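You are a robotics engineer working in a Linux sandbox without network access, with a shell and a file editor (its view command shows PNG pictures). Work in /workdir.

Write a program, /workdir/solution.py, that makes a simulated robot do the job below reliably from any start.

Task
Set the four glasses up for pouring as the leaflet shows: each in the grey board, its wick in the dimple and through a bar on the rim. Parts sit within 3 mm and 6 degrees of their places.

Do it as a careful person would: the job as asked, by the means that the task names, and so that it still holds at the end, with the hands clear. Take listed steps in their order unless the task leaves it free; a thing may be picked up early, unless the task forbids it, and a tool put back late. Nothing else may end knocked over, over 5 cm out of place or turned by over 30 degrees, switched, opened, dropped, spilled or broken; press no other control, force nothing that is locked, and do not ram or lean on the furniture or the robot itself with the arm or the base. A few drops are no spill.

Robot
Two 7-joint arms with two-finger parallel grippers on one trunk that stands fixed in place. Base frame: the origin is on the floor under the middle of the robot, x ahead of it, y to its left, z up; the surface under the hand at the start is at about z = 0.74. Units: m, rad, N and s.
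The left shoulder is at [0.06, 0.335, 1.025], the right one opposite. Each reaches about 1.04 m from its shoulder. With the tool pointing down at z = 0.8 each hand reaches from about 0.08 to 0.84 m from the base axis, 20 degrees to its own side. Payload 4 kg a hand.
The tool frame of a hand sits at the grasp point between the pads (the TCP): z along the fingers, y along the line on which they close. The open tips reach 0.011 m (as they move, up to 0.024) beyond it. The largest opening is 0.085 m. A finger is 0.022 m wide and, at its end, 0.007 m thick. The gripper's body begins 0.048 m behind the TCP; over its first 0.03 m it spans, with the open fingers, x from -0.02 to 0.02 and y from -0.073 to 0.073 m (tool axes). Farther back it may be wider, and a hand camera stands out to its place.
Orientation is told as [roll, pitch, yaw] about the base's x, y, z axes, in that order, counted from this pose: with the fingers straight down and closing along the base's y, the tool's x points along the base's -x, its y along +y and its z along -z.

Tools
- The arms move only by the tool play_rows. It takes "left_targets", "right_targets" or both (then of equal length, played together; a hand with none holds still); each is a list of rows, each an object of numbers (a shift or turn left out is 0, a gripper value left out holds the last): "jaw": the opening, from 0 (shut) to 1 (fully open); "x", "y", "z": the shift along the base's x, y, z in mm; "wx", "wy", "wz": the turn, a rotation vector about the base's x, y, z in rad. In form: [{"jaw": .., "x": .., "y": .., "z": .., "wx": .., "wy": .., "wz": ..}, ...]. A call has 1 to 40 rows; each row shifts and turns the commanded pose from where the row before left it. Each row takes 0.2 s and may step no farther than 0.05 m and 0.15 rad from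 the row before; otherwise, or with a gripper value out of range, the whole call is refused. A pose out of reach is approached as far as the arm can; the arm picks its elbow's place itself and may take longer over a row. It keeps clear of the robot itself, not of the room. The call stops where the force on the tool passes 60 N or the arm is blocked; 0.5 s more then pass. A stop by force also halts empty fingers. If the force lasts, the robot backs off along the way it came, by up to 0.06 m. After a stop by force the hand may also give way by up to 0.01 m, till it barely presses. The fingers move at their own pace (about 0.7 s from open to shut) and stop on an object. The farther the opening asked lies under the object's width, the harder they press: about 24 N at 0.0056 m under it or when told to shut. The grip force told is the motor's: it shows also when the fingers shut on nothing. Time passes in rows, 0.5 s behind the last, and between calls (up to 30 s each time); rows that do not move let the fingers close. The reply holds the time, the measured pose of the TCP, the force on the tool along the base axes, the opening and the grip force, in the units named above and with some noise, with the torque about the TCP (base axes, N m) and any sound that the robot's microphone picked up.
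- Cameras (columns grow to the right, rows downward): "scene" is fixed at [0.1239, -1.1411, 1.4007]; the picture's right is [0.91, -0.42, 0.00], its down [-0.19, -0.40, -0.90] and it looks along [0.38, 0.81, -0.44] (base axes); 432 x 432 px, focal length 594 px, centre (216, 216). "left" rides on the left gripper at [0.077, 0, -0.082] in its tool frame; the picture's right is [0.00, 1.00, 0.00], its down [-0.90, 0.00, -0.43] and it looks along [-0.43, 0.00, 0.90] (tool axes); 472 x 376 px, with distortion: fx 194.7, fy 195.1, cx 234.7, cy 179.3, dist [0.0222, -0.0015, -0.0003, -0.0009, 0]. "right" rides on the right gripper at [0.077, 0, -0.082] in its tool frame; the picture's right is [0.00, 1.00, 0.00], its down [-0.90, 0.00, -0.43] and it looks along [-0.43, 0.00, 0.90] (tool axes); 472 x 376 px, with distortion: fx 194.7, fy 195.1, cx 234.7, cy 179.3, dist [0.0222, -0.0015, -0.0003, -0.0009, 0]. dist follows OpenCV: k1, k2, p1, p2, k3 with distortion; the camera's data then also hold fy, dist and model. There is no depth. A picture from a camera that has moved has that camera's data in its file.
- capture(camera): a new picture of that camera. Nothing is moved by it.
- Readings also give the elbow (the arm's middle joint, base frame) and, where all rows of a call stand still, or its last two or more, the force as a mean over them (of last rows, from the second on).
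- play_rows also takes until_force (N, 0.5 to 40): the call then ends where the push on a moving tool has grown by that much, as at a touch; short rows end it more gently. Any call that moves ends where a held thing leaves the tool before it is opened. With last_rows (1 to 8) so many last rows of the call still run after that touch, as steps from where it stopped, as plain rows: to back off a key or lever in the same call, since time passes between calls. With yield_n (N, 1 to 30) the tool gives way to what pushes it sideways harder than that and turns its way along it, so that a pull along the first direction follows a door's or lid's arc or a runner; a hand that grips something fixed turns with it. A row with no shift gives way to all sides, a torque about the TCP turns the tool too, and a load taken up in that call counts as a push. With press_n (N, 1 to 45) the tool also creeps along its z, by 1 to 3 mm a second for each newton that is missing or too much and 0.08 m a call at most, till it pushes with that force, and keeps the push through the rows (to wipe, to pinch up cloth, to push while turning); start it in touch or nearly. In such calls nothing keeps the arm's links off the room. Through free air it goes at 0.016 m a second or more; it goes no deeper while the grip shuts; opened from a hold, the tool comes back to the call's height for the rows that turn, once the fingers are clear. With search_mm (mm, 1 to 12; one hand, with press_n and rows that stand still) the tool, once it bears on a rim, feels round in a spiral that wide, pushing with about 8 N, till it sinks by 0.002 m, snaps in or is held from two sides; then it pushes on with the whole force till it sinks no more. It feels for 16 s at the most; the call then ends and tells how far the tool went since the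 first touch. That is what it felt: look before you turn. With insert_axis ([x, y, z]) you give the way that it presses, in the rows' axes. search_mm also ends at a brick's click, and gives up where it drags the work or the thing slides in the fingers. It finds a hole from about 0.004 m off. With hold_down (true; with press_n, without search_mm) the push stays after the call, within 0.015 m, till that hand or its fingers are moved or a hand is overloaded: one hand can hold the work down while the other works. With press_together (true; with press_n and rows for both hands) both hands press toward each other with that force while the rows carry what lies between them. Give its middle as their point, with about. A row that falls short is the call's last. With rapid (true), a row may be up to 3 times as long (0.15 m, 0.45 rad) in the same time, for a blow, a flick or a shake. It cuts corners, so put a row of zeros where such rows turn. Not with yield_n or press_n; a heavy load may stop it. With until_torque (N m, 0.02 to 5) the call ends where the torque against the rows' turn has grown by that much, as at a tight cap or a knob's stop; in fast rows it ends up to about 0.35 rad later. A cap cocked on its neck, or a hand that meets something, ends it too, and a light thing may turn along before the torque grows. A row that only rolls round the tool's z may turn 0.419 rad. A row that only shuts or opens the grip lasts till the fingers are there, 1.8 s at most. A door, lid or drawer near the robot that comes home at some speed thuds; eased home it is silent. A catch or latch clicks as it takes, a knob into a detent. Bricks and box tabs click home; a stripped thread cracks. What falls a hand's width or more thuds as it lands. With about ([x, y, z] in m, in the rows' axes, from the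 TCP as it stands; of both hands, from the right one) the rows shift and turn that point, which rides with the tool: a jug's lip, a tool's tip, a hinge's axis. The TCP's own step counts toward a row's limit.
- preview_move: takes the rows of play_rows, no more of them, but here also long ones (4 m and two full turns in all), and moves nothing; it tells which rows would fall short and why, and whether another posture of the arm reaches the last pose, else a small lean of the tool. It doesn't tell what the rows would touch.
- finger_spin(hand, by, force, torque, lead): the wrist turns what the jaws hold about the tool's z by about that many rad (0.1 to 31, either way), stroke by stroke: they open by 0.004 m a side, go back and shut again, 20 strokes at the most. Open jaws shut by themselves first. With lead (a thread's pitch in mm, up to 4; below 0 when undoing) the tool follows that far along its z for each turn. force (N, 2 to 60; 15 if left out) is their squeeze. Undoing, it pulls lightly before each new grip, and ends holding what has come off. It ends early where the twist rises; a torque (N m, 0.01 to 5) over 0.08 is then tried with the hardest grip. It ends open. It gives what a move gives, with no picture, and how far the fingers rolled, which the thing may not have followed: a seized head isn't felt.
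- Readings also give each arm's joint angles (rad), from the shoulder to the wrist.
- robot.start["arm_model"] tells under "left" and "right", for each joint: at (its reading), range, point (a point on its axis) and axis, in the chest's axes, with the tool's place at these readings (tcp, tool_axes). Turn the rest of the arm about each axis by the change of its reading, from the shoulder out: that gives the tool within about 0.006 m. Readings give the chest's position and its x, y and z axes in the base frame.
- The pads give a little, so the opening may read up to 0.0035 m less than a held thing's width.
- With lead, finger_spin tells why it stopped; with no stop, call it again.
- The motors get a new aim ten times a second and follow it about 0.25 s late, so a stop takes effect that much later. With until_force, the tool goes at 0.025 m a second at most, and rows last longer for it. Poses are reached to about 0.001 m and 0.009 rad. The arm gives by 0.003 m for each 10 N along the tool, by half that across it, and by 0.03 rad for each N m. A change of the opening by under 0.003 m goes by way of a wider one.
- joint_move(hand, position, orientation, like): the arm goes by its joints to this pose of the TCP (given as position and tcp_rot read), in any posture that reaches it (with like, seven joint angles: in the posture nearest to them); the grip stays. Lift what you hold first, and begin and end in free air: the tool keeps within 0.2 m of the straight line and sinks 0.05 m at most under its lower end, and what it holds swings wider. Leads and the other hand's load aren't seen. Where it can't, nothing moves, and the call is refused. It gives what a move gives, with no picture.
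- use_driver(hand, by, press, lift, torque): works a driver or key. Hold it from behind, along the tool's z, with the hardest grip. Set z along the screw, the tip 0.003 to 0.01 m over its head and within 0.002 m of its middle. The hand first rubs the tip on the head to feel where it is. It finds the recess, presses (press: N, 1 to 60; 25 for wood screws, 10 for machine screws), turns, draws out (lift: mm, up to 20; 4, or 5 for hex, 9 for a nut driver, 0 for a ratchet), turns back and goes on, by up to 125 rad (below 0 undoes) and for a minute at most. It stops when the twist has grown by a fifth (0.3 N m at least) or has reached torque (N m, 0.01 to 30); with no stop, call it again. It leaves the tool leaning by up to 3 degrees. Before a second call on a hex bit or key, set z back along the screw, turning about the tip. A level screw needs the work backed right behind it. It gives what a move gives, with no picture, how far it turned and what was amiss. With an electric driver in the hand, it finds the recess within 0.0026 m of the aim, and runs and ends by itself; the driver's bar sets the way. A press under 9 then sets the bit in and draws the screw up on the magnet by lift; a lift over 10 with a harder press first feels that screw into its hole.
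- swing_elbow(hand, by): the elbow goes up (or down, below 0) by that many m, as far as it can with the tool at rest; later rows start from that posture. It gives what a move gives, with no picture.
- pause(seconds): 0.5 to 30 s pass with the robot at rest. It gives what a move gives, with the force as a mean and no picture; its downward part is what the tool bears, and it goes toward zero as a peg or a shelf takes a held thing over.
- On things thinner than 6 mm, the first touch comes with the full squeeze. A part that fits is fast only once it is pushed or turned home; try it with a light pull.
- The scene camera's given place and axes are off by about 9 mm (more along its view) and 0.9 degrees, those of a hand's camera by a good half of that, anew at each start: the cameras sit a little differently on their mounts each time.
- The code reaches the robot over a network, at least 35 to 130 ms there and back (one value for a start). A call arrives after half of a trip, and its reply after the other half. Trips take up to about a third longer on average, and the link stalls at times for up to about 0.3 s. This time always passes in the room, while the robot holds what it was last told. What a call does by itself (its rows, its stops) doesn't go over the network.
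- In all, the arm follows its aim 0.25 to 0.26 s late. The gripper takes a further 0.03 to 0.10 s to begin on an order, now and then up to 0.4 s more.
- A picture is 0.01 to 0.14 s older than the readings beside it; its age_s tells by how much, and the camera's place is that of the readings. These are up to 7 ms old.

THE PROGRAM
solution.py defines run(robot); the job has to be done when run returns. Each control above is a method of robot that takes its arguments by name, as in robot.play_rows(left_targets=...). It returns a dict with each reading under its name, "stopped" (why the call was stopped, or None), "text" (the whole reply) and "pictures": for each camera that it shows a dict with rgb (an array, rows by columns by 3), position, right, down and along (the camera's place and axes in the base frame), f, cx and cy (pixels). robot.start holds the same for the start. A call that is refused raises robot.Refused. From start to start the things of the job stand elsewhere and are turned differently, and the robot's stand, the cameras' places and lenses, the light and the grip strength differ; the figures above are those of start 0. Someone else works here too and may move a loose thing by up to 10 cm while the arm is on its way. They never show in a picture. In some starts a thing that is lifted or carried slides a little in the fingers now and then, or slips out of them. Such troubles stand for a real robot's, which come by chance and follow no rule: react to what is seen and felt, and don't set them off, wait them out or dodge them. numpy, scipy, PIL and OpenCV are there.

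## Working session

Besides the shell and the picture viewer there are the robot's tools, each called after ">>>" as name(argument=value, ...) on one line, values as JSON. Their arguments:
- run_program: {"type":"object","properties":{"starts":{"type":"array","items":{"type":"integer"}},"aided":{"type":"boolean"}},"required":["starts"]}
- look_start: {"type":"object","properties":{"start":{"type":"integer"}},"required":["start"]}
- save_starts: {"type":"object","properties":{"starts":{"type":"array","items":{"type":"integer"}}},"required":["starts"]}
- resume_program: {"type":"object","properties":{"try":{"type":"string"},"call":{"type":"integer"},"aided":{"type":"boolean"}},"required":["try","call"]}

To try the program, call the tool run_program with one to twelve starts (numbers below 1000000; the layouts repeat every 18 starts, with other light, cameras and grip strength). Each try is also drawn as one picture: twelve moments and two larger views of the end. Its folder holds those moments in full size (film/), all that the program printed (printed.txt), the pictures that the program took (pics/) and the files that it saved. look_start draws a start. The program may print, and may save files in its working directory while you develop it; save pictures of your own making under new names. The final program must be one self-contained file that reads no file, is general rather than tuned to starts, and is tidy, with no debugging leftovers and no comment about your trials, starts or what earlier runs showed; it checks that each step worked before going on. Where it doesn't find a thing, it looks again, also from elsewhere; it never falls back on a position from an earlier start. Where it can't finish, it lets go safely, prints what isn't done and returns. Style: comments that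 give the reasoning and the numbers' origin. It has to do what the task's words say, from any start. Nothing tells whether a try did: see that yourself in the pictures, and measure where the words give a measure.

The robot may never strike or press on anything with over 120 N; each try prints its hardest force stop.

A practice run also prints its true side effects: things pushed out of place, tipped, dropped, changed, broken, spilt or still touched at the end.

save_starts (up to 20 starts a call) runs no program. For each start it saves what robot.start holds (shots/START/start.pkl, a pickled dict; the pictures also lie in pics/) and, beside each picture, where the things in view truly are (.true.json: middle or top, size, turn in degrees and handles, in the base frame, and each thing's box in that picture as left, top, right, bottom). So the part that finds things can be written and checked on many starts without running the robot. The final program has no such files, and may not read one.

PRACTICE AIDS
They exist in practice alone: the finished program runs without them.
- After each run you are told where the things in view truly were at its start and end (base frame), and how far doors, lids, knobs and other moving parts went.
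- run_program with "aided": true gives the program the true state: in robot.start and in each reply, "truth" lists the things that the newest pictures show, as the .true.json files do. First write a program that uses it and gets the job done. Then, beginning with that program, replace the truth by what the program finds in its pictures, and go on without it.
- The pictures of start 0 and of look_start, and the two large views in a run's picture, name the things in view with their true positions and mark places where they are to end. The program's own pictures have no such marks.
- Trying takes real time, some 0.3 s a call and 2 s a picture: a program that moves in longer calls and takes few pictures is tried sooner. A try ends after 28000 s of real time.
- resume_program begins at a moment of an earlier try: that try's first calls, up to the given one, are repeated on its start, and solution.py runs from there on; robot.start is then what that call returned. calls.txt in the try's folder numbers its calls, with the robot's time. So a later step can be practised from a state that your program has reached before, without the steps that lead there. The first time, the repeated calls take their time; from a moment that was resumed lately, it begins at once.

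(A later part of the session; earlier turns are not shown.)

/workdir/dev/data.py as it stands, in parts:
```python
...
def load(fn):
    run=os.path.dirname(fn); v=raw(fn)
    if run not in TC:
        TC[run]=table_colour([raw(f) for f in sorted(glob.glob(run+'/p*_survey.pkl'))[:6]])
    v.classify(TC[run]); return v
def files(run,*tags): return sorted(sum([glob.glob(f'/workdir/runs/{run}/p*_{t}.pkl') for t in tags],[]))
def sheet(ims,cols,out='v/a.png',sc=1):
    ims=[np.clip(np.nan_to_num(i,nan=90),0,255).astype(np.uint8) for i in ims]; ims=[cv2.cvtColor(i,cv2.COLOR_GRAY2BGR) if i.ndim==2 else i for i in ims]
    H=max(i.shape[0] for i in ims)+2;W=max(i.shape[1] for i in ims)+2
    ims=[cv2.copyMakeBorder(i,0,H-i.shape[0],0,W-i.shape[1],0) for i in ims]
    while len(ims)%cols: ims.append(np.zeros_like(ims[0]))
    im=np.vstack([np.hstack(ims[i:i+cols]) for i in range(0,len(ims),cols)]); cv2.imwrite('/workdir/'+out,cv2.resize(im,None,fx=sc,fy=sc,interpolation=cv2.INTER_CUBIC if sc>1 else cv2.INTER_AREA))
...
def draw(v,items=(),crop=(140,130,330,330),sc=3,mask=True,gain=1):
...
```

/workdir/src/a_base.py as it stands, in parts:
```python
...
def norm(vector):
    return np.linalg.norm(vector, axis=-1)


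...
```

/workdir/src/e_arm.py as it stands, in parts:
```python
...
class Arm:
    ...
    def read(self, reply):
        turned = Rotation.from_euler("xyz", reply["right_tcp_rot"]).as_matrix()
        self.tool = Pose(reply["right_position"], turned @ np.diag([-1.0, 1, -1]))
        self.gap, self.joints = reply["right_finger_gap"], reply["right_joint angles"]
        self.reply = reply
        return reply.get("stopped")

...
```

```bash
cd /workdir; grep "^N" runs/009_start12/log.txt | tail -26 | cut -c1-130; for s in 3 5 7 8 9 10 12 14 17 24; do echo $s $(grep "^N held" runs/009_start$s/log.txt | sed -E 's/N held (...).*a=0.0(..).. q=(....).*ttilt ([0-9]+).*/\1:\2,\4/' ); done
```

```text
N inspect bar [680.7  -1.1 804. ] tilt 0.0 a=0.0000 q=0.06 err [-97.3 181.9  64.5] ttilt 0 tz 0.74 dyaw 62.1
N plan frosted [526.7  16.6 740. ] tilt 0.0 a=2.7000 q=0.00 err [ 0.7 -0.4  0. ] ttilt 0 tz 0.74
N refind frosted [527.  16. 740.] tilt 0.0 a=0.0000 q=0.71 err [ 1. -1.  0.] ttilt 0 tz 0.74
N refind frosted [527.   16.3 740. ] tilt 0.0 a=0.0000 q=0.74 err [ 1.  -0.7  0. ] ttilt 0 tz 0.74
N held frosted [680.6 -81.3 771.4] tilt 0.2 a=0.0035 q=0.77 err [ 0.6  0.7 -0.6] ttilt 1 tz 0.771
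N board board [ 680.6 -120.1  740. ] tilt 0.0 a=0.0000 q=0.41 err [ 0.6 -0.1  0.5] ttilt 0 tz 0.74 dyaw 0.1
N down frosted [680.8 -80.3 752.1] tilt 0.1 a=0.0001 q=0.00 err [  0.8   1.8 -19.9] ttilt 1 tz 0.771
N inspect frosted [680.3 -80.7 752. ] tilt 0.0 a=0.0000 q=0.68 err [0.3 0.3 0. ] ttilt 0 tz 0.752
N inspect wick [680.3 -80.7 756. ] tilt 15.2 a=0.0000 q=0.20 err [116.9  12.4   6.8] ttilt 0 tz 0.748
N inspect bar [672.7 -78.7 804. ] tilt 0.0 a=0.0000 q=0.12 err [-105.3  104.3   64.5] ttilt 0 tz 0.74 dyaw 58.6
N plan frosted [681.2 196.9 740. ] tilt 0.0 a=5.8000 q=0.00 err [ 0.2 -0.1  0. ] ttilt 0 tz 0.74
N refind frosted [682.1 196.9 740. ] tilt 0.0 a=0.0000 q=0.79 err [ 1.1 -0.1  0. ] ttilt 0 tz 0.74
N refind frosted [682.5 196.6 740. ] tilt 0.0 a=0.0000 q=0.81 err [ 1.5 -0.4  0. ] ttilt 0 tz 0.74
N held frosted [ 679.6 -161.2  764.4] tilt 0.4 a=0.0168 q=0.78 err [-0.4 -1.4 -1.6] ttilt 6 tz 0.762
N board board [ 679.1 -126.2  740. ] tilt 0.0 a=0.0000 q=0.48 err [ 1.1 -0.2  0.5] ttilt 0 tz 0.74 dyaw -0.1
N down frosted [ 678.1 -167.   759.8] tilt 0.4 a=0.0078 q=0.00 err [-2.1 -6.9 -6.2] ttilt 6 tz 0.762
N held frosted [ 680.2 -166.   772.9] tilt 0.4 a=0.0002 q=0.73 err [-1.  -1.  -1.1] ttilt 6 tz 0.771
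N board board [ 679.  -125.8  740. ] tilt 0.0 a=0.0000 q=0.49 err [1.  0.2 0.5] ttilt 0 tz 0.74 dyaw -0.2
N down frosted [ 678.7 -166.2  760.9] tilt 0.3 a=0.0089 q=0.00 err [ -2.4  -1.2 -13.1] ttilt 6 tz 0.771
N held frosted [ 679.  -165.7  773.3] tilt 0.4 a=0.0001 q=0.73 err [-1.2 -1.7 -1.7] ttilt 6 tz 0.771
N board board [ 679.  -125.7  740. ] tilt 0.0 a=0.0000 q=0.49 err [1.  0.3 0.5] ttilt 0 tz 0.74 dyaw -0.2
N down frosted [ 678.2 -166.   760.6] tilt 0.3 a=0.0086 q=0.00 err [ -1.9  -1.9 -14.4] ttilt 6 tz 0.771
N held frosted [ 679.1 -166.   773.2] tilt 0.4 a=0.0002 q=0.73 err [-1.1 -1.1 -1.8] ttilt 6 tz 0.771
N board board [ 679.  -126.1  740. ] tilt 0.0 a=0.0000 q=0.48 err [ 1.  -0.1  0.5] ttilt 0 tz 0.74 dyaw -0.2
N down frosted [ 678.5 -166.5  760.6] tilt 0.3 a=0.0086 q=0.00 err [ -1.7  -1.5 -14.4] ttilt 6 tz 0.771
N trouble the glass does not enter its socket [ 677.4 -165.5  840.5] tilt 154.7 a=0.0000 q=0.00 
3 N held amber [681.1 -98.5 774.8] tilt 0.2 a=0.0008 q=0.73 err [ 1. -0.5 -1.2] ttilt 1 tz 0.775 N held frosted [ 682. -181.4 775.3] tilt 0.2 a=0.0007 q=0.74 err [ 0. 0.7 -0.7] ttilt 0 tz 0.776 N held frosted [ 681.8 -259.3 773.2] tilt 0.4 a=0.0010 q=0.73 err [ 0.6 -0.2 -0.8] ttilt 1 tz 0.774 N held amber [ 678.9 -341.5 775.2] tilt 0.2 a=0.0022 q=0.61 err [-0. 0.4 -0.8] ttilt 0 tz 0.776 N held wick [ 666. -139.6 823.7] tilt 0.4 a=0.0004 q=0.29 err [0.1 0. 0.2] ttilt 1 tz 0.824 N held wick [ 666.1 -220.3 824.3] tilt 0.5 a=0.0002 q=0.30 err [-0.1 0.4 -0.2] ttilt 0 tz 0.824
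5 N held amber [630.7 0.4 775.9] tilt 0.1 a=0.0012 q=0.77 err [ 0.7 0.3 -1.1] ttilt 0 tz 0.777 N held frosted [628.8 -78.8 773.7] tilt 0.3 a=0.0010 q=0.76 err [-0.3 1.1 -0.3] ttilt 0 tz 0.774 N held frosted [ 628.6 -158.6 773.8] tilt 0.1 a=0.0009 q=0.76 err [ 0.6 0.5 -0.2] ttilt 0 tz 0.774 N held amber [ 629.7 -241.7 786.1] tilt 0.3 a=0.0013 q=0.77 err [ 0.6 0.2 -0.9] ttilt 0 tz 0.787 N held wick [617.1 -39.4 822.1] tilt 0.2 a=0.0005 q=0.29 err [-0.1 0.7 -0.4] ttilt 0 tz 0.822 N held wick [ 617.9 -118.4 823.8] tilt 0.2 a=0.0004 q=0.27 err [-0.2 0.7 0.3] ttilt 0 tz 0.824 N held wick [ 617.4 -118.8 823.3] tilt 0.2 a=0.0007 q=0.26 err [0.2 0.2 0.8] ttilt 0 tz 0.823 N held wick [ 616.8 -199.8 823.8] tilt 0.5 a=0.0005 q=0.27 err [0.4 0.2 0.3] ttilt 1 tz 0.824 N held bar [631.1 -30.5 859. ] tilt 0.2 a=0.0000 q=0.59 err [0.1 0.5 0.5] ttilt 0 tz 0.859 dyaw -0.2 N held bar [ 632.3 -107.3 861.1] tilt 0.1 a=0.0000 q=0.60 err [ 0.3 -0.3 -0.4] ttilt 0 tz 0.861 dyaw 0.3 N held bar [ 628.6 -129.5 864.6] tilt 0.2 a=0.0000 q=0.62 err [1.6 0.5 0.1] ttilt 0 tz 0.865 dyaw 0.4 N held bar [ 631.3 -210.6 865.7] tilt 0.2 a=0.0000 q=0.56 err [ 0.3 -0.7 0.2] ttilt 1 tz 0.865 dyaw 0.2
7 N held amber [680.8 -0.2 774.7] tilt 0.3 a=0.0007 q=0.74 err [ 0.8 0.7 -0.3] ttilt 1 tz 0.775 N held frosted [680.5 -77.9 775.6] tilt 0.2 a=0.0008 q=0.75 err [ 0.5 0. -0.4] ttilt 1 tz 0.776 N held frosted [ 680.4 -159.5 781.5] tilt 0.2 a=0.0010 q=0.83 err [0.5 1.4 0.5] ttilt 1 tz 0.781 N held amber [ 679.7 -238.7 773.2] tilt 0.4 a=0.0006 q=0.73 err [0.6 0.5 0.2] ttilt 0 tz 0.773 N held wick [667.8 -39.9 822.4] tilt 0.1 a=0.0003 q=0.29 err [-0.3 0.1 -0.1] ttilt 0 tz 0.823 N held wick [ 665.8 -119.6 824.9] tilt 0.2 a=0.0007 q=0.28 err [-0.2 0.3 0.4] ttilt 0 tz 0.825
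8 N held amber [632. -1. 774.7] tilt 0.2 a=0.0009 q=0.77 err [ 1.1 0. -1.3] ttilt 0 tz 0.775 N held frosted [631. -78. 776.3] tilt 0.3 a=0.0006 q=0.76 err [ 0.9 0.9 -0.7] ttilt 0 tz 0.777 N held frosted [ 629.8 -157.8 785.4] tilt 0.1 a=0.0010 q=0.75 err [ 0.9 1.2 -0.6] ttilt 1 tz 0.786 N held amber [ 630.6 -240.1 780.4] tilt 0.3 a=0.0007 q=0.79 err [ 0.6 0.8 -0.6] ttilt 0 tz 0.78 N held wick [617.7 -40.1 826.8] tilt 0.2 a=0.0008 q=0.34 err [0.8 0.8 0.3] ttilt 0 tz 0.827 N held wick [ 618. -119.1 824.3] tilt 0.2 a=0.0009 q=0.31 err [1.2 0.8 0.8] ttilt 0 tz 0.824
9 N held amber [631. -99.9 775.2] tilt 0.1 a=0.0008 q=0.76 err [ 0.9 -0.9 -0.8] ttilt 0 tz 0.776 N held frosted [ 630.7 -180.4 774.1] tilt 0.4 a=0.0008 q=0.76 err [ 0.6 -0.2 -0.9] ttilt 0 tz 0.774 N held frosted [ 629.9 -260.2 774. ] tilt 0.3 a=0.0006 q=0.75 err [ 0. -0.2 -1. ] ttilt 1 tz 0.774 N held amber [ 630.6 -341.1 775.7] tilt 0.2 a=0.0005 q=0.74 err [ 0.5 -0.2 -0.3] ttilt 0 tz 0.776 N held wick [ 616.2 -140.8 823.3] tilt 0.4 a=0.0003 q=0.33 err [ 0.1 -0.1 -0.2] ttilt 0 tz 0.823 N held wick [ 616.4 -221.8 824.4] tilt 0.3 a=0.0004 q=0.30 err [ 0.2 0.1 -0.1] ttilt 0 tz 0.824 N held wick [ 616.3 -221.7 822.6] tilt 0.4 a=0.0009 q=0.31 err [-0. -0.8 0.1] ttilt 0 tz 0.823 N held wick [ 616. -301.2 824.2] tilt 0.0 a=0.0006 q=0.30 err [ 0. -0.2 -0.3] ttilt 0 tz 0.824 N held bar [ 630.6 -131.4 859.9] tilt 0.0 a=0.0000 q=0.52 err [0.6 0.6 0.4] ttilt 1 tz 0.86 dyaw 0.8
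10 N held amber [729.2 -50.2 775.9] tilt 0.1 a=0.0010 q=0.75 err [ 1.2 -0.2 -1.1] ttilt 0 tz 0.776 N held frosted [ 730.2 -130.8 775.5] tilt 0.2 a=0.0005 q=0.72 err [ 0.3 0.2 -0.5] ttilt 0 tz 0.776 N held frosted [ 729.8 -210.6 774.2] tilt 0.3 a=0.0004 q=0.70 err [-0. 0.4 -0.8] ttilt 1 tz 0.774 N held amber [ 732.7 -294.3 780.1] tilt 0.1 a=0.0007 q=0.73 err [ 0.7 -0.3 0.1] ttilt 0 tz 0.78 N held wick [715.6 -89.2 821.8] tilt 0.2 a=0.0004 q=0.29 err [-0.4 -0. 0.3] ttilt 0 tz 0.822 N held wick [ 717. -169.2 819.7] tilt 0.2 a=0.0002 q=0.27 err [-0.2 -0.4 0.2] ttilt 0 tz 0.82 N held wick [ 716.7 -171.9 823.2] tilt 0.2 a=0.0001 q=0.27 err [-0.1 0. -0.3] ttilt 0 tz 0.823 N held wick [ 717.5 -249.2 824. ] tilt 0.2 a=0.0006 q=0.28 err [ 0.3 -0.3 0.5] ttilt 0 tz 0.824 N held bar [733.8 -77.3 859.8] tilt 0.1 a=0.0000 q=0.56 err [ 0.8 -0.3 0.3] ttilt 1 tz 0.86 dyaw 0.3 N held bar [ 728.9 -159.9 861.7] tilt 0.4 a=0.0000 q=0.54 err [-0.1 0.2 0.2] ttilt 1 tz 0.861 dyaw 0.9 N held bar [ 728.1 -180.7 861.2] tilt 0.2 a=0.0000 q=0.56 err [ 1.1 0.2 -0.3] ttilt 0 tz 0.861 dyaw -0.1 N held bar [ 731.1 -258.1 859.1] tilt 0.1 a=0.0016 q=0.36 err [ 0.1 0.9 -0.4] ttilt 0 tz 0.86 dyaw -0.4
12 N held amber [681.2 -0. 776.5] tilt 0.3 a=0.0005 q=0.74 err [ 1.4 -0. -0.5] ttilt 1 tz 0.777 N held frosted [680.6 -81.3 771.4] tilt 0.2 a=0.0035 q=0.77 err [ 0.6 0.7 -0.6] ttilt 1 tz 0.771 N held frosted [ 679.6 -161.2 764.4] tilt 0.4 a=0.0168 q=0.78 err [-0.4 -1.4 -1.6] ttilt 6 tz 0.762 N held frosted [ 680.2 -166. 772.9] tilt 0.4 a=0.0002 q=0.73 err [-1. -1. -1.1] ttilt 6 tz 0.771 N held frosted [ 679. -165.7 773.3] tilt 0.4 a=0.0001 q=0.73 err [-1.2 -1.7 -1.7] ttilt 6 tz 0.771 N held frosted [ 679.1 -166. 773.2] tilt 0.4 a=0.0002 q=0.73 err [-1.1 -1.1 -1.8] ttilt 6 tz 0.771
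14 N held amber [630.9 -49.6 775.2] tilt 0.2 a=0.0005 q=0.75 err [ 1.9 0.5 -0.8] ttilt 0 tz 0.776 N held frosted [ 632.5 -130.3 775. ] tilt 0.3 a=0.0004 q=0.75 err [ 0.7 0.7 -0. ] ttilt 0 tz 0.775 N held frosted [ 631.3 -208. 782.2] tilt 0.3 a=0.0005 q=0.77 err [1.3 0.9 0.2] ttilt 0 tz 0.782 N held amber [ 630. -290.9 782.1] tilt 0.1 a=0.0014 q=0.71 err [ 1.1 1.1 -0.9] ttilt 0 tz 0.783 N held wick [618.3 -91. 823.5] tilt 0.2 a=0.0003 q=0.32 err [0.4 0.1 0. ] ttilt 0 tz 0.823 N held wick [ 616.6 -169.6 823.7] tilt 0.2 a=0.0002 q=0.29 err [0.6 0.6 0.2] ttilt 0 tz 0.824 N held wick [ 616.6 -169.8 824.8] tilt 0.2 a=0.0003 q=0.29 err [ 0.5 0.1 -0.7] ttilt 0 tz 0.825
17 N held amber [679.1 -99.7 775.6] tilt 0.1 a=0.0006 q=0.74 err [ 1.1 0.2 -0.4] ttilt 0 tz 0.776 N held frosted [ 680. -179.7 782.6] tilt 0.0 a=0.0008 q=0.75 err [ 0. 0.3 -0.4] ttilt 0 tz 0.783 N held frosted [ 678.7 -261.6 774.8] tilt 0.2 a=0.0011 q=0.72 err [-0.2 0.4 -0.2] ttilt 0 tz 0.775 N held amber [ 678. -341.5 780. ] tilt 0.1 a=0.0011 q=0.73 err [-0.1 0.4 -1. ] ttilt 0 tz 0.78 N held wick [ 665.5 -138.4 822.9] tilt 0.2 a=0.0008 q=0.28 err [-0.6 0.5 0.4] ttilt 0 tz 0.823 N held wick [ 665.4 -219.9 821.9] tilt 0.2 a=0.0007 q=0.26 err [0.3 0. 0.4] ttilt 0 tz 0.822
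24 N held amber [730.3 -50.4 774.2] tilt 0.1 a=0.0013 q=0.73 err [ 1.4 -0.4 -0.8] ttilt 0 tz 0.775 N held frosted [ 729.8 -129.4 775.7] tilt 0.3 a=0.0007 q=0.72 err [-0. 0.6 -0.3] ttilt 1 tz 0.776 N held frosted [ 731.2 -208.7 773.3] tilt 0.2 a=0.0010 q=0.71 err [ 0.3 0.3 -0.7] ttilt 0 tz 0.774 N held amber [ 732.3 -287.9 779.9] tilt 0.1 a=0.0007 q=0.81 err [ 0.2 0. -0.1] ttilt 0 tz 0.779 N held wick [717. -89.1 824.9] tilt 0.1 a=0.0003 q=0.29 err [-0. -0. 0.4] ttilt 0 tz 0.825 N held wick [ 715.8 -168.8 822.3] tilt 0.2 a=0.0003 q=0.30 err [ 0.7 0.1 -0.2] ttilt 0 tz 0.822 N held wick [ 716.4 -171. 823.1] tilt 0.2 a=0.0006 q=0.31 err [ 0.3 -0.2 -0.4] ttilt 0 tz 0.823 N held wick [ 717.4 -251. 823.5] tilt 0.2 a=0.0001 q=0.33 err [ 0.4 0.2 -0. ] ttilt 0 tz 0.824 N held bar [729.8 -81.3 859.5] tilt 0.2 a=0.0000 q=0.55 err [ 0.8 -0.3 0. ] ttilt 1 tz 0.859 dyaw 0.1
```

```bash
cd /workdir; cat > dev/held.py <<'E'
import sys,re,glob,numpy as np
for f in sorted(sum([glob.glob(f'runs/{a}/log.txt') for a in sys.argv[1:]],[])):
    last=None
    for l in open(f):
        if l.startswith('N plan'): last=None
        m=re.search(r'#(\d+) .* t=(\S+) .*gap=(\S+).*HELD (\w+) \[(.*)\] tilt (\d+)',l)
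        if m:
            e=np.array(m[5].split(),float)
            if last is not None and (abs(e-last[0]).max()>2.5 or abs(int(m[6])-last[1])>2): print(f.split('/')[1],'#'+m[1],m[2],m[4],'gap',m[3],last,'->',e,m[6],re.search(r'cmd \[.*?\]',l)[0])
            last=(e,int(m[6]))
E
python3 dev/held.py '009*' | cut -c1-170; echo; sed -n '/N rim frosted/,$p' runs/009_start8/log.txt | sed -E 's/J=\[[^]]*\]//; s/stopped in row ([0-9]+).*changed/STOP\1/' | head -24 | cut -c1-190
```

```text
009_start12 #80 123.2 frosted gap 48.6 (array([-0.8,  1.3,  0.5]), 0) -> [-1.5 -1.7 -3.4] 1 cmd [153.5 -98.9  22.5]
009_start12 #83 125.3 frosted gap 48.6 (array([-1.5, -1.7, -3.4]), 1) -> [ 0.4 -0.5  0.6] 1 cmd [-0.   1.1 -3.4]
009_start12 #108 162.4 frosted gap 48.8 (array([-1.5, -0.4, -3.6]), 0) -> [ -1.1  -1.  -15. ] 6 cmd [  -1.  -358.2   29.9]
009_start12 #111 165.2 frosted gap 48.8 (array([ -1.1,  -1. , -15. ]), 6) -> [0.3 0.9 1.2] 6 cmd [-0.6 -5.   3.6]
009_start14 #319 396.1 wick gap 2.8 (array([-0.1, -0.3,  0. ]), 0) -> [-0.5 -0.3  0.4] 10 cmd [-163.9  -38.   178. ]
009_start17 #297 401.7 wick gap 3.0 (array([-0. , -0.6, -0.3]), 0) -> [ 0.3 -0.4 -0.2] 10 cmd [-212.1  -70.   180.3]
009_start3 #63 99.2 amber gap 62.4 (array([-0.1,  0.8,  0.5]), 0) -> [0.  0.8 3.4] 0 cmd [0 0 0]
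009_start3 #258 324.3 wick gap 2.8 (array([-0.4, -0.2,  0.3]), 0) -> [-0.1 -0.7 -0.5] 10 cmd [-214.6  -68.7  178.3]
009_start7 #297 387.8 wick gap 2.7 (array([-0.4, -1.2,  0.4]), 1) -> [ 0.5 -1.  -0.3] 10 cmd [-212.7 -168.5  179.1]
009_start8 #276 365.5 wick gap 2.6 (array([-0.5, -0.1, -0.3]), 0) -> [-0.9 -0.8 -0.6] 10 cmd [-163.7 -169.5  178. ]

N rim frosted [630.4 -78.8 752. ] tilt 0.0 a=0.0000 q=0.71 err [0.4 0.2 0. ] ttilt 0 tz 0.752
   #219 play_ n=2 t=315.1 [621.8 -78.5 915.9] [-0.3 14.8  0.1] gap=2.6 F=[-1.1, 0.2, -0.6]   cmd [12.4 40.3  0. ] HELD wick [-0.6 -1.1 -0.2] tilt 0
   #220 play_ n=2 t=318.1 [621.3 -81.1 854. ] [-0.3 14.8  0.1] gap=2.6 F=[-1.0, 0.3, 0.1]   cmd [  1.   -1.  -60.7] HELD wick [-1.1 -0.5 -0.3] tilt 0
   #221 play_ n=1 t=318.9 [624.3 -80.  851.2] [-0.3 14.8  0.1] gap=2.6 F=[-0.9, -0.1, 0.7]   cmd [ 1.5  1.6 -3.3] HELD wick [-1.1 -0.6 -0.5] tilt 0
   #222 play_ n=1 t=319.6 [623.1 -79.4 851.3] [-0.3 14.8  0.1] gap=2.6 F=[1.5, 0.2, -0.3]   cmd [-1.5  0.5 -0.5] HELD wick [-0.9 -1.2 -0.6] tilt 0
   #223 play_ n=1 t=320.3 [623.3 -79.8 850.2] [-0.3 14.8  0.1] gap=2.6 F=[-0.1, 0.7, -0.5]   cmd [-0.3 -0.1 -0.6] HELD wick [-1.1 -0.8 -0.5] tilt 0
   #224 play_ n=1 t=321.1 [622.9 -77.9 851.4] [-0.3 14.8  0.1] gap=2.6 F=[-0.2, -0.7, -0.1]   cmd [-0.5  0.3  0.5] HELD wick [-0.7 -0.7 -0.7] tilt 0
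   #225 play_ n=1 t=321.8 [622.7 -80.7 850.1] [-0.3 14.8  0.1] gap=2.6 F=[-0.3, -0.1, 0.1]   cmd [-0.1 -1.6 -0.7] HELD wick [-0.5 -0.9 -0.4] tilt 0
   #226 play_ n=1 t=322.6 [622.8 -78.6 850.7] [-0.3 14.8  0.1] gap=2.6 F=[-0.8, 0.5, 0.2]   cmd [0.1 1.2 0.6] HELD wick [-0.6 -0.   0. ] tilt 0
   #227 play_ n=7 t=323.8 [622.8 -78.8 849. ] [-0.3 14.8  0.1] gap=2.6 F=[0.0, 0.8, 0.7]  STOP3 cmd [ 0.   0.  -6.5] HELD wick [-0.6 -0.8 -0.3] tilt 0
N down wick [630.4 -78.1 757.8] tilt 0.2 a=0.0018 q=0.00 err [  1.6 -78.2   2.3] ttilt 0 tz 0.756
   #228 play_ n=1 t=324.5 [623.1 -78.7 851.3] [-0.3 14.8  0.1] gap=2.6 F=[-0.1, -0.2, -0.8]   cmd [0. 0. 2.] HELD wick [-0.9 -0.9 -0.6] tilt 0
   #229 play_ n=1 t=325.2 [623.9 -79.3 851.3] [-0.3 14.8  0.1] gap=2.6 F=[-0.1, 0.4, -0.4]   cmd [ 0.8 -0.8 -0.6] HELD wick [-0.7 -0.3 -0.6] tilt 0
   #230 play_ n=1 t=326.0 [624.6 -79.7 850.1] [-0.3 14.8  0.1] gap=2.6 F=[0.4, 0.2, -0.8]   cmd [ 0.  -0.2 -0.6] HELD wick [-0.4 -0.9 -0.4] tilt 0
   #231 play_ n=1 t=326.7 [623.5 -79.  850.9] [-0.3 14.8  0.1] gap=2.6 F=[-0.2, 1.2, 0.1]   cmd [-0.7  0.2  0.6] HELD wick [-1.3 -0.6 -0.2] tilt 0
   #232 play_ n=1 t=327.5 [623.6 -80.7 850.7] [-0.3 14.8  0.1] gap=2.6 F=[-0.3, 0.2, 0.1]   cmd [ 0.4 -0.5 -0.2] HELD wick [-0.4 -0.9  0. ] tilt 0
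   #233 play_ n=1 t=328.2 [624.2 -79.6 850.9] [-0.3 14.8  0.1] gap=2.6 F=[0.2, 0.1, 1.0]   cmd [0.3 1.2 0. ] HELD wick [-1.  -0.  -0.2] tilt 0
   #234 play_ n=7 t=329.6 [623.8 -78.3 849. ] [-0.3 14.8  0. ] gap=2.6 F=[-0.8, 0.2, -0.5]  STOP4 cmd [ 0.   0.  -6.7] HELD wick [-0.6 -0.2 -0.3] tilt 0
N down wick [631.4 -77.8 757.8] tilt 0.2 a=0.0018 q=0.00 err [  2.6 -77.8   2.3] ttilt 0 tz 0.756
   #235 play_ n=1 t=330.4 [624.8 -79.  851.3] [-0.3 14.8  0.1] gap=2.6 F=[-0.4, 1.2, -0.4]   cmd [0. 0. 2.] HELD wick [-0.6 -0.6 -0.6] tilt 0
   #236 play_ n=1 t=331.1 [622.2 -78.6 850.1] [-0.3 14.8  0.1] gap=2.6 F=[-1.0, 0.2, 0.2]   cmd [-1.4  0.5 -0.6] HELD wick [-1.  -0.  -0.4] tilt 0
   #237 play_ n=1 t=331.9 [623.8 -78.1 851.4] [-0.3 14.8  0.1] gap=2.6 F=[0.4, 0.0, 0.5]   cmd [1.2 0.1 0.6] HELD wick [-0.6 -0.5  0.3] tilt 0
   #238 play_ n=1 t=332.6 [623.1 -78.8 850. ] [-0.3 14.8  0.1] gap=2.6 F=[-0.1, -0.9, 0.3]   cmd [-0.4 -0.4 -0.7] HELD wick [-0.9 -0.8 -0.3] tilt 0
   #239 play_ n=1 t=333.3 [623.2 -78.2 851.8] [-0.3 14.8  0.1] gap=2.6 F=[-0.2, -0.4, -1.1]   cmd [0.3 0.3 0.7] HELD wick [-1.  -0.4 -0.1] tilt 0
```

```bash
cd /workdir; cat > dev/play.py <<'E'
import sys,re,glob,numpy as np
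np.set_printoptions(precision=2,suppress=True,linewidth=200)
rows=[]
for f in sorted(sum([glob.glob(f'runs/{a}/log.txt') for a in sys.argv[1:]],[])):
    seq=[]
    for l in open(f):
        m=re.search(r'#(\d+) play_ n=(\d+) t=\S+ \[(.*?)\].*cmd \[(.*?)\]',l)
        if m: seq.append((int(m[1]),int(m[2]),np.array(m[3].split(),float),np.array(m[4].split(),float),'stopped' in l))
    for a,b,c in zip(seq,seq[1:],seq[2:]):
        if c[0]==b[0]+1==a[0]+2 and c[1]==1 and b[1]==1 and not(c[4] or b[4]) and 0<abs(c[3]).max()<3 and abs(b[3]).max()>0: rows.append(np.r_[c[3],c[2]-b[2],b[3],b[2]-a[2]])
R=np.array(rows); print(len(R))
for i in range(3):
    cmd,d,pc,pd=R[:,i],R[:,3+i],R[:,6+i],R[:,9+i]
    print('axis',i)
    for rev in (0,1):
        for lo,hi in ((0.05,.25),(.25,.55),(.55,1.05),(1.05,3)):
            k=(abs(cmd)>lo)&(abs(cmd)<=hi)&((cmd*pc<0)==rev)&(abs(pc)>.25)
            r=((d-cmd)*np.sign(cmd))[k]; print('  rev',rev,lo,hi,k.sum(),f'{r.mean():.2f} {r.std():.2f}')
    A=np.c_[cmd,pd-pc]; w=np.linalg.lstsq(A,d-cmd,rcond=None)[0]; print(w,np.std(d-cmd),np.std(d-cmd-A@w))
E
python3 dev/play.py '009*'
```

```text
647
axis 0
  rev 0 0.05 0.25 39 0.23 0.39
  rev 0 0.25 0.55 67 0.19 0.43
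  rev 0 0.55 1.05 31 0.30 0.51
  rev 0 1.05 3 6 0.53 0.34
  rev 1 0.05 0.25 59 0.01 0.47
  rev 1 0.25 0.55 104 0.02 0.47
  rev 1 0.55 1.05 82 0.18 0.45
  rev 1 1.05 3 12 0.39 0.36
[-0.03 -0.33] 0.48784993448899844 0.4608388065630872
axis 1
  rev 0 0.05 0.25 39 0.11 0.48
  rev 0 0.25 0.55 69 0.42 0.51
  rev 0 0.55 1.05 20 0.38 0.42
  rev 0 1.05 3 3 0.87 0.82
  rev 1 0.05 0.25 50 0.01 0.35
  rev 1 0.25 0.55 109 0.16 0.47
  rev 1 0.55 1.05 133 0.29 0.54
  rev 1 1.05 3 38 0.51 0.48
[ 0.15 -0.32] 0.5726520408019125 0.4986190121626363
axis 2
  rev 0 0.05 0.25 39 0.17 0.44
  rev 0 0.25 0.55 55 0.16 0.51
  rev 0 0.55 1.05 42 0.51 0.49
  rev 0 1.05 3 6 0.78 0.61
  rev 1 0.05 0.25 58 -0.11 0.52
  rev 1 0.25 0.55 99 0.06 0.52
  rev 1 0.55 1.05 132 0.27 0.55
  rev 1 1.05 3 32 0.43 0.41
[ 0.23 -0.18] 0.5754621308953823 0.5215582232089611
```

```bash
cd /workdir; cat > solution.py <<'E'
import numpy as np
np.set_printoptions(precision=1,suppress=True,linewidth=200)
def run(robot):
    p0=np.array(robot.pause(seconds=2)['right_position'])
    def s(o): return (np.array(o['right_position'])-p0)*1e3
    print('still',np.array([s(robot.pause(seconds=.5)) for _ in range(6)]).T.ravel())
    for n,ax,d in [(1,'y',1),(1,'y',-1),(1,'y',1),(1,'y',-.5),(1,'y',-.5),(1,'y',2),(1,'y',-2),(4,'y',1),(4,'y',-1),(4,'y',1),(4,'y',-.5),(4,'y',-.5),(1,'x',1),(1,'x',-1),(1,'x',-1),(1,'x',1)]:
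        o=[robot.play_rows(right_targets=[{ax:d/n}]*n)]+[robot.pause(seconds=.5) for _ in range(4)]
        print(n,ax,d,np.array([s(a)['xyz'.index(ax)] for a in o]))
E
```

```text
(no output)
```

>>> resume_program(try="runs/009_start8", call=221, aided=true)

```text
start 8: the program ran to its end; ended at 409 s after 87 calls; force stops 0; side effects: vo wick is still touched; picture: runs/010_start8/film.png
truly, at the start (base frame, m): amber glass middle [0.514, 0.097, 0.769], turned -6.0 degrees; tabbed wick middle [0.537, -0.087, 0.795], turned -96.0 degrees; wick bar middle [0.485, -0.316, 0.747], turned -177.0 degrees; frosted glass middle [0.691, 0.108, 0.769], turned -167.0 degrees; tabbed wick middle [0.533, -0.129, 0.795], turned -96.0 degrees; wick bar middle [0.627, -0.439, 0.747], turned -173.0 degrees; frosted glass middle [0.611, 0.173, 0.769], turned 38.0 degrees; tabbed wick middle [0.528, -0.171, 0.795], turned -96.0 degrees; wick bar middle [0.734, -0.426, 0.747], turned 133.0 degrees; amber glass middle [0.778, 0.146, 0.769], turned -60.0 degrees; tabbed wick middle [0.524, -0.213, 0.795], turned -96.0 degrees; wick bar middle [0.626, -0.343, 0.747], turned -166.0 degrees; wick rest middle [0.53, -0.15, 0.746], turned -96.0 degrees; pouring board middle [0.63, -0.12, 0.752], turned -90.0 degrees; gift tray middle [0.602, 0.425, 0.755], turned -90.0 degrees; leaflet middle [0.893, -0.145, 0.873], turned -96.0 degrees
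truly, at the end (base frame, m): amber glass middle [0.629, 0.0, 0.781], turned -6.0 degrees; tabbed wick middle [0.629, 0.0, 0.803], turned -50.0 degrees; wick bar middle [0.485, -0.316, 0.747], turned -177.0 degrees; frosted glass middle [0.63, -0.079, 0.781], turned -123.0 degrees; tabbed wick middle [0.632, -0.079, 0.808], turned -41.0 degrees; wick bar middle [0.627, -0.439, 0.747], turned -173.0 degrees; frosted glass middle [0.631, -0.161, 0.781], turned 83.0 degrees; tabbed wick middle [0.528, -0.171, 0.795], turned -96.0 degrees; wick bar middle [0.734, -0.426, 0.747], turned 133.0 degrees; amber glass middle [0.63, -0.24, 0.781], turned -30.0 degrees; tabbed wick middle [0.524, -0.213, 0.795], turned -96.0 degrees; wick bar middle [0.626, -0.343, 0.747], turned -166.0 degrees; pouring board middle [0.63, -0.12, 0.752], turned -90.0 degrees; wick rest middle [0.531, -0.15, 0.746], turned -96.0 degrees; leaflet middle [0.893, -0.145, 0.873], turned -96.0 degrees; gift tray middle [0.602, 0.425, 0.755], turned -90.0 degrees
still [ 0.   0.   0.   0.   0.   0.   0.   0.   0.   0.   0.  -0.1  0.   0.   0.   0.   0.   0. ]
1 y 1 [1.8 1.5 1.5 1.5 1.5]
1 y -1 [0.9 1.1 1.1 1.1 1.1]
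1 y 1 [1.7 1.9 1.9 1.9 1.9]
1 y -0.5 [1.2 1.4 1.4 1.4 1.4]
1 y -0.5 [1.4 1.4 1.4 1.3 1.4]
1 y 2 [2.7 2.5 2.5 2.5 2.5]
1 y -2 [1.  1.1 1.1 1.1 1.2]
4 y 1 [2.1 2.1 2.1 2.1 2.1]
4 y -1 [1. 1. 1. 1. 1.]
4 y 1 [2.  1.9 1.9 1.9 1.9]
4 y -0.5 [1.2 1.2 1.2 1.2 1.2]
4 y -0.5 [1.2 1.2 1.2 1.3 1.2]
1 x 1 [2.2 2.3 2.3 2.3 2.2]
1 x -1 [2.2 2.2 2.2 2.2 2.3]
1 x -1 [0.5 0.2 0.2 0.2 0.2]
1 x 1 [1.2 1.1 1.1 1.1 1.1]
```

```bash
cd /workdir; cat > solution.py <<'E'
import numpy as np
np.set_printoptions(precision=1,suppress=True,linewidth=200)
def run(robot):
    def P(o): return np.array(o['right_position'])*1e3
    def W(o):
        t=min([t for t in o['truth'] if t['name']=='tabbed wick'],key=lambda t:np.linalg.norm(np.array(t['centre'])*1e3-P(o)))
        g=min([t for t in o['truth'] if 'glass' in t['name']],key=lambda t:np.linalg.norm(np.array(t['centre'])*1e3-P(o)))
        return t['centre'],t['tilt'],t['foot_top_z'][0],g['centre'][:2]
    def go(p,o):
        d=(np.array(p)-P(o))/4
        return robot.play_rows(right_targets=[dict(zip('xyz',d.tolist()))]*4)
    o=robot.pause(seconds=.5)
    for dx,dy in [(0,0),(2,0),(-2,0),(0,2),(0,-2),(-2,2)]:
        o=go([623+dx,-79+dy,852],o)
        o=robot.play_rows(right_targets=[dict(z=-1)]*7,until_force=2)
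        a=P(o); t=o['time']
        o=robot.play_rows(right_targets=[{}]*2,press_n=3,search_mm=4,insert_axis=[0,0,-1])
        print(dx,dy,a,'->',P(o),round(o['time']-t,1),o['right_contact_force'],W(o),(o['stopped'] or '')[:200])
        if dx==0==dy: print(o['text'][:500])
        o=go(P(o)+[0,0,6],o)
E
```

```text
(no output)
```

>>> resume_program(try="runs/009_start8", call=221, aided=true)

```text
start 8: the program ran to its end; ended at 447 s after 25 calls; force stops 0; side effects: vo wick is still touched; picture: runs/011_start8/film.png
truly, at the start (base frame, m): amber glass middle [0.514, 0.097, 0.769], turned -6.0 degrees; tabbed wick middle [0.537, -0.087, 0.795], turned -96.0 degrees; wick bar middle [0.485, -0.316, 0.747], turned -177.0 degrees; frosted glass middle [0.691, 0.108, 0.769], turned -167.0 degrees; tabbed wick middle [0.533, -0.129, 0.795], turned -96.0 degrees; wick bar middle [0.627, -0.439, 0.747], turned -173.0 degrees; frosted glass middle [0.611, 0.173, 0.769], turned 38.0 degrees; tabbed wick middle [0.528, -0.171, 0.795], turned -96.0 degrees; wick bar middle [0.734, -0.426, 0.747], turned 133.0 degrees; amber glass middle [0.778, 0.146, 0.769], turned -60.0 degrees; tabbed wick middle [0.524, -0.213, 0.795], turned -96.0 degrees; wick bar middle [0.626, -0.343, 0.747], turned -166.0 degrees; wick rest middle [0.53, -0.15, 0.746], turned -96.0 degrees; pouring board middle [0.63, -0.12, 0.752], turned -90.0 degrees; gift tray middle [0.602, 0.425, 0.755], turned -90.0 degrees; leaflet middle [0.893, -0.145, 0.873], turned -96.0 degrees
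truly, at the end (base frame, m): amber glass middle [0.629, 0.0, 0.781], turned -6.0 degrees; tabbed wick middle [0.629, 0.0, 0.803], turned -50.0 degrees; wick bar middle [0.485, -0.316, 0.747], turned -177.0 degrees; frosted glass middle [0.631, -0.081, 0.781], turned -72.0 degrees; tabbed wick middle [0.634, -0.082, 0.808], turned 85.0 degrees; wick bar middle [0.627, -0.439, 0.747], turned -173.0 degrees; frosted glass middle [0.631, -0.161, 0.781], turned 83.0 degrees; tabbed wick middle [0.528, -0.171, 0.795], turned -96.0 degrees; wick bar middle [0.734, -0.426, 0.747], turned 133.0 degrees; amber glass middle [0.63, -0.24, 0.781], turned -30.0 degrees; tabbed wick middle [0.524, -0.213, 0.795], turned -96.0 degrees; wick bar middle [0.626, -0.343, 0.747], turned -166.0 degrees; pouring board middle [0.63, -0.12, 0.752], turned -90.0 degrees; wick rest middle [0.531, -0.15, 0.746], turned -96.0 degrees; leaflet middle [0.893, -0.145, 0.873], turned -96.0 degrees; gift tray middle [0.602, 0.425, 0.755], turned -90.0 degrees
0 0 [624.1 -77.5 850. ] -> [621.2 -81.6 847.4] 17.1 [2.6, 0.6, 2.1] ([0.628, -0.082, 0.804], 1, 0.756, [0.63, -0.081]) 
time: 339.8
left_position: [0.3292, 0.4493, 1.0493]
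left_tcp_rot: [0.0, 0.0, 0.0]
left_contact_force: [-0.6, 0.0, 0.4]
left_mean force: [0.01, -0.04, 0.04]
left_wrist_torque: [-0.02, 0.02, -0.03]
left_finger_gap: 0.0852
left_gripper_force: 0.0
left_joint angles: [1.684, -0.918, 0.99, 1.892, 0.749, 1.794, 2.409]
left_elbow: [0.107, 0.6586, 1.2854]
right_position: [0.6212, -0.0816, 0.8474]
right_tcp_rot: [0.005, 0.26, 3.122]
right_contact_force: [2.6, 0.6, 2.1]
right_mean force: [-0.08, -0.7, 3.01
2 0 [624.8 -79.4 850.7] -> [627.9 -78.3 847.3] 17.2 [-2.4, 0.9, 2.2] ([0.633, -0.079, 0.804], 2, 0.756, [0.631, -0.079]) 
-2 0 [621.8 -78.  850.7] -> [620.7 -81.  846.7] 17.1 [2.3, 1.0, 2.3] ([0.628, -0.081, 0.804], 1, 0.756, [0.629, -0.08]) 
0 2 [623.4 -77.2 850.7] -> [620.5 -80.8 846.8] 17.1 [0.4, 0.6, 4.4] ([0.628, -0.081, 0.804], 2, 0.756, [0.63, -0.081]) 
0 -2 [623.  -81.1 849. ] -> [622.8 -80.7 846.5] 17.2 [2.5, 0.0, 2.6] ([0.629, -0.081, 0.804], 1, 0.756, [0.629, -0.081]) 
-2 2 [621.4 -75.9 849.9] -> [626.8 -79.1 846.7] 17.2 [-2.2, 1.1, 2.6] ([0.633, -0.08, 0.804], 1, 0.756, [0.631, -0.081])
```

```bash
cd /workdir; export OMP_NUM_THREADS=1; for s in 5 9 10 24; do grep "^N inspect wick" runs/009_start$s/log.txt | sed -E 's/.*tilt ([0-9.]+) a=.* q=(....).*/\2@\1/' | tr '\n' ' '; echo; done; cat > /tmp/a.py <<'E'
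exec(open('dev/data.py').read())
f5=files('009_start5','inspect'); f10=files('009_start10','inspect')
vs=[load(f) for f in f5[8:12]+f5[16:20]+f10[-4:]]
sheet([draw(v,crop=(150,70,320,230),sc=3,mask=False) for v in vs],4)
E
python3 /tmp/a.py
```

```text
0.11@14.6 0.06@11.5 0.09@12.1 0.15@14.2 0.47@1.0 0.52@0.8 0.49@0.5 0.53@0.1 0.34@3.6 0.31@7.2 0.35@2.9 0.31@6.8 
0.14@13.4 0.06@15.6 0.06@16.3 0.15@13.2 0.40@0.4 0.49@0.4 0.52@0.2 0.40@0.4 0.29@11.2 
0.12@12.2 0.05@10.9 0.06@12.8 0.10@18.6 0.42@0.4 0.47@0.1 0.47@0.5 0.45@0.5 0.30@10.5 0.33@5.2 0.32@8.1 0.30@10.5 
0.13@12.0 0.06@11.9 0.06@13.5 0.14@11.5 0.44@0.3 0.53@0.3 0.52@0.2 0.48@0.8 0.29@10.8 
```

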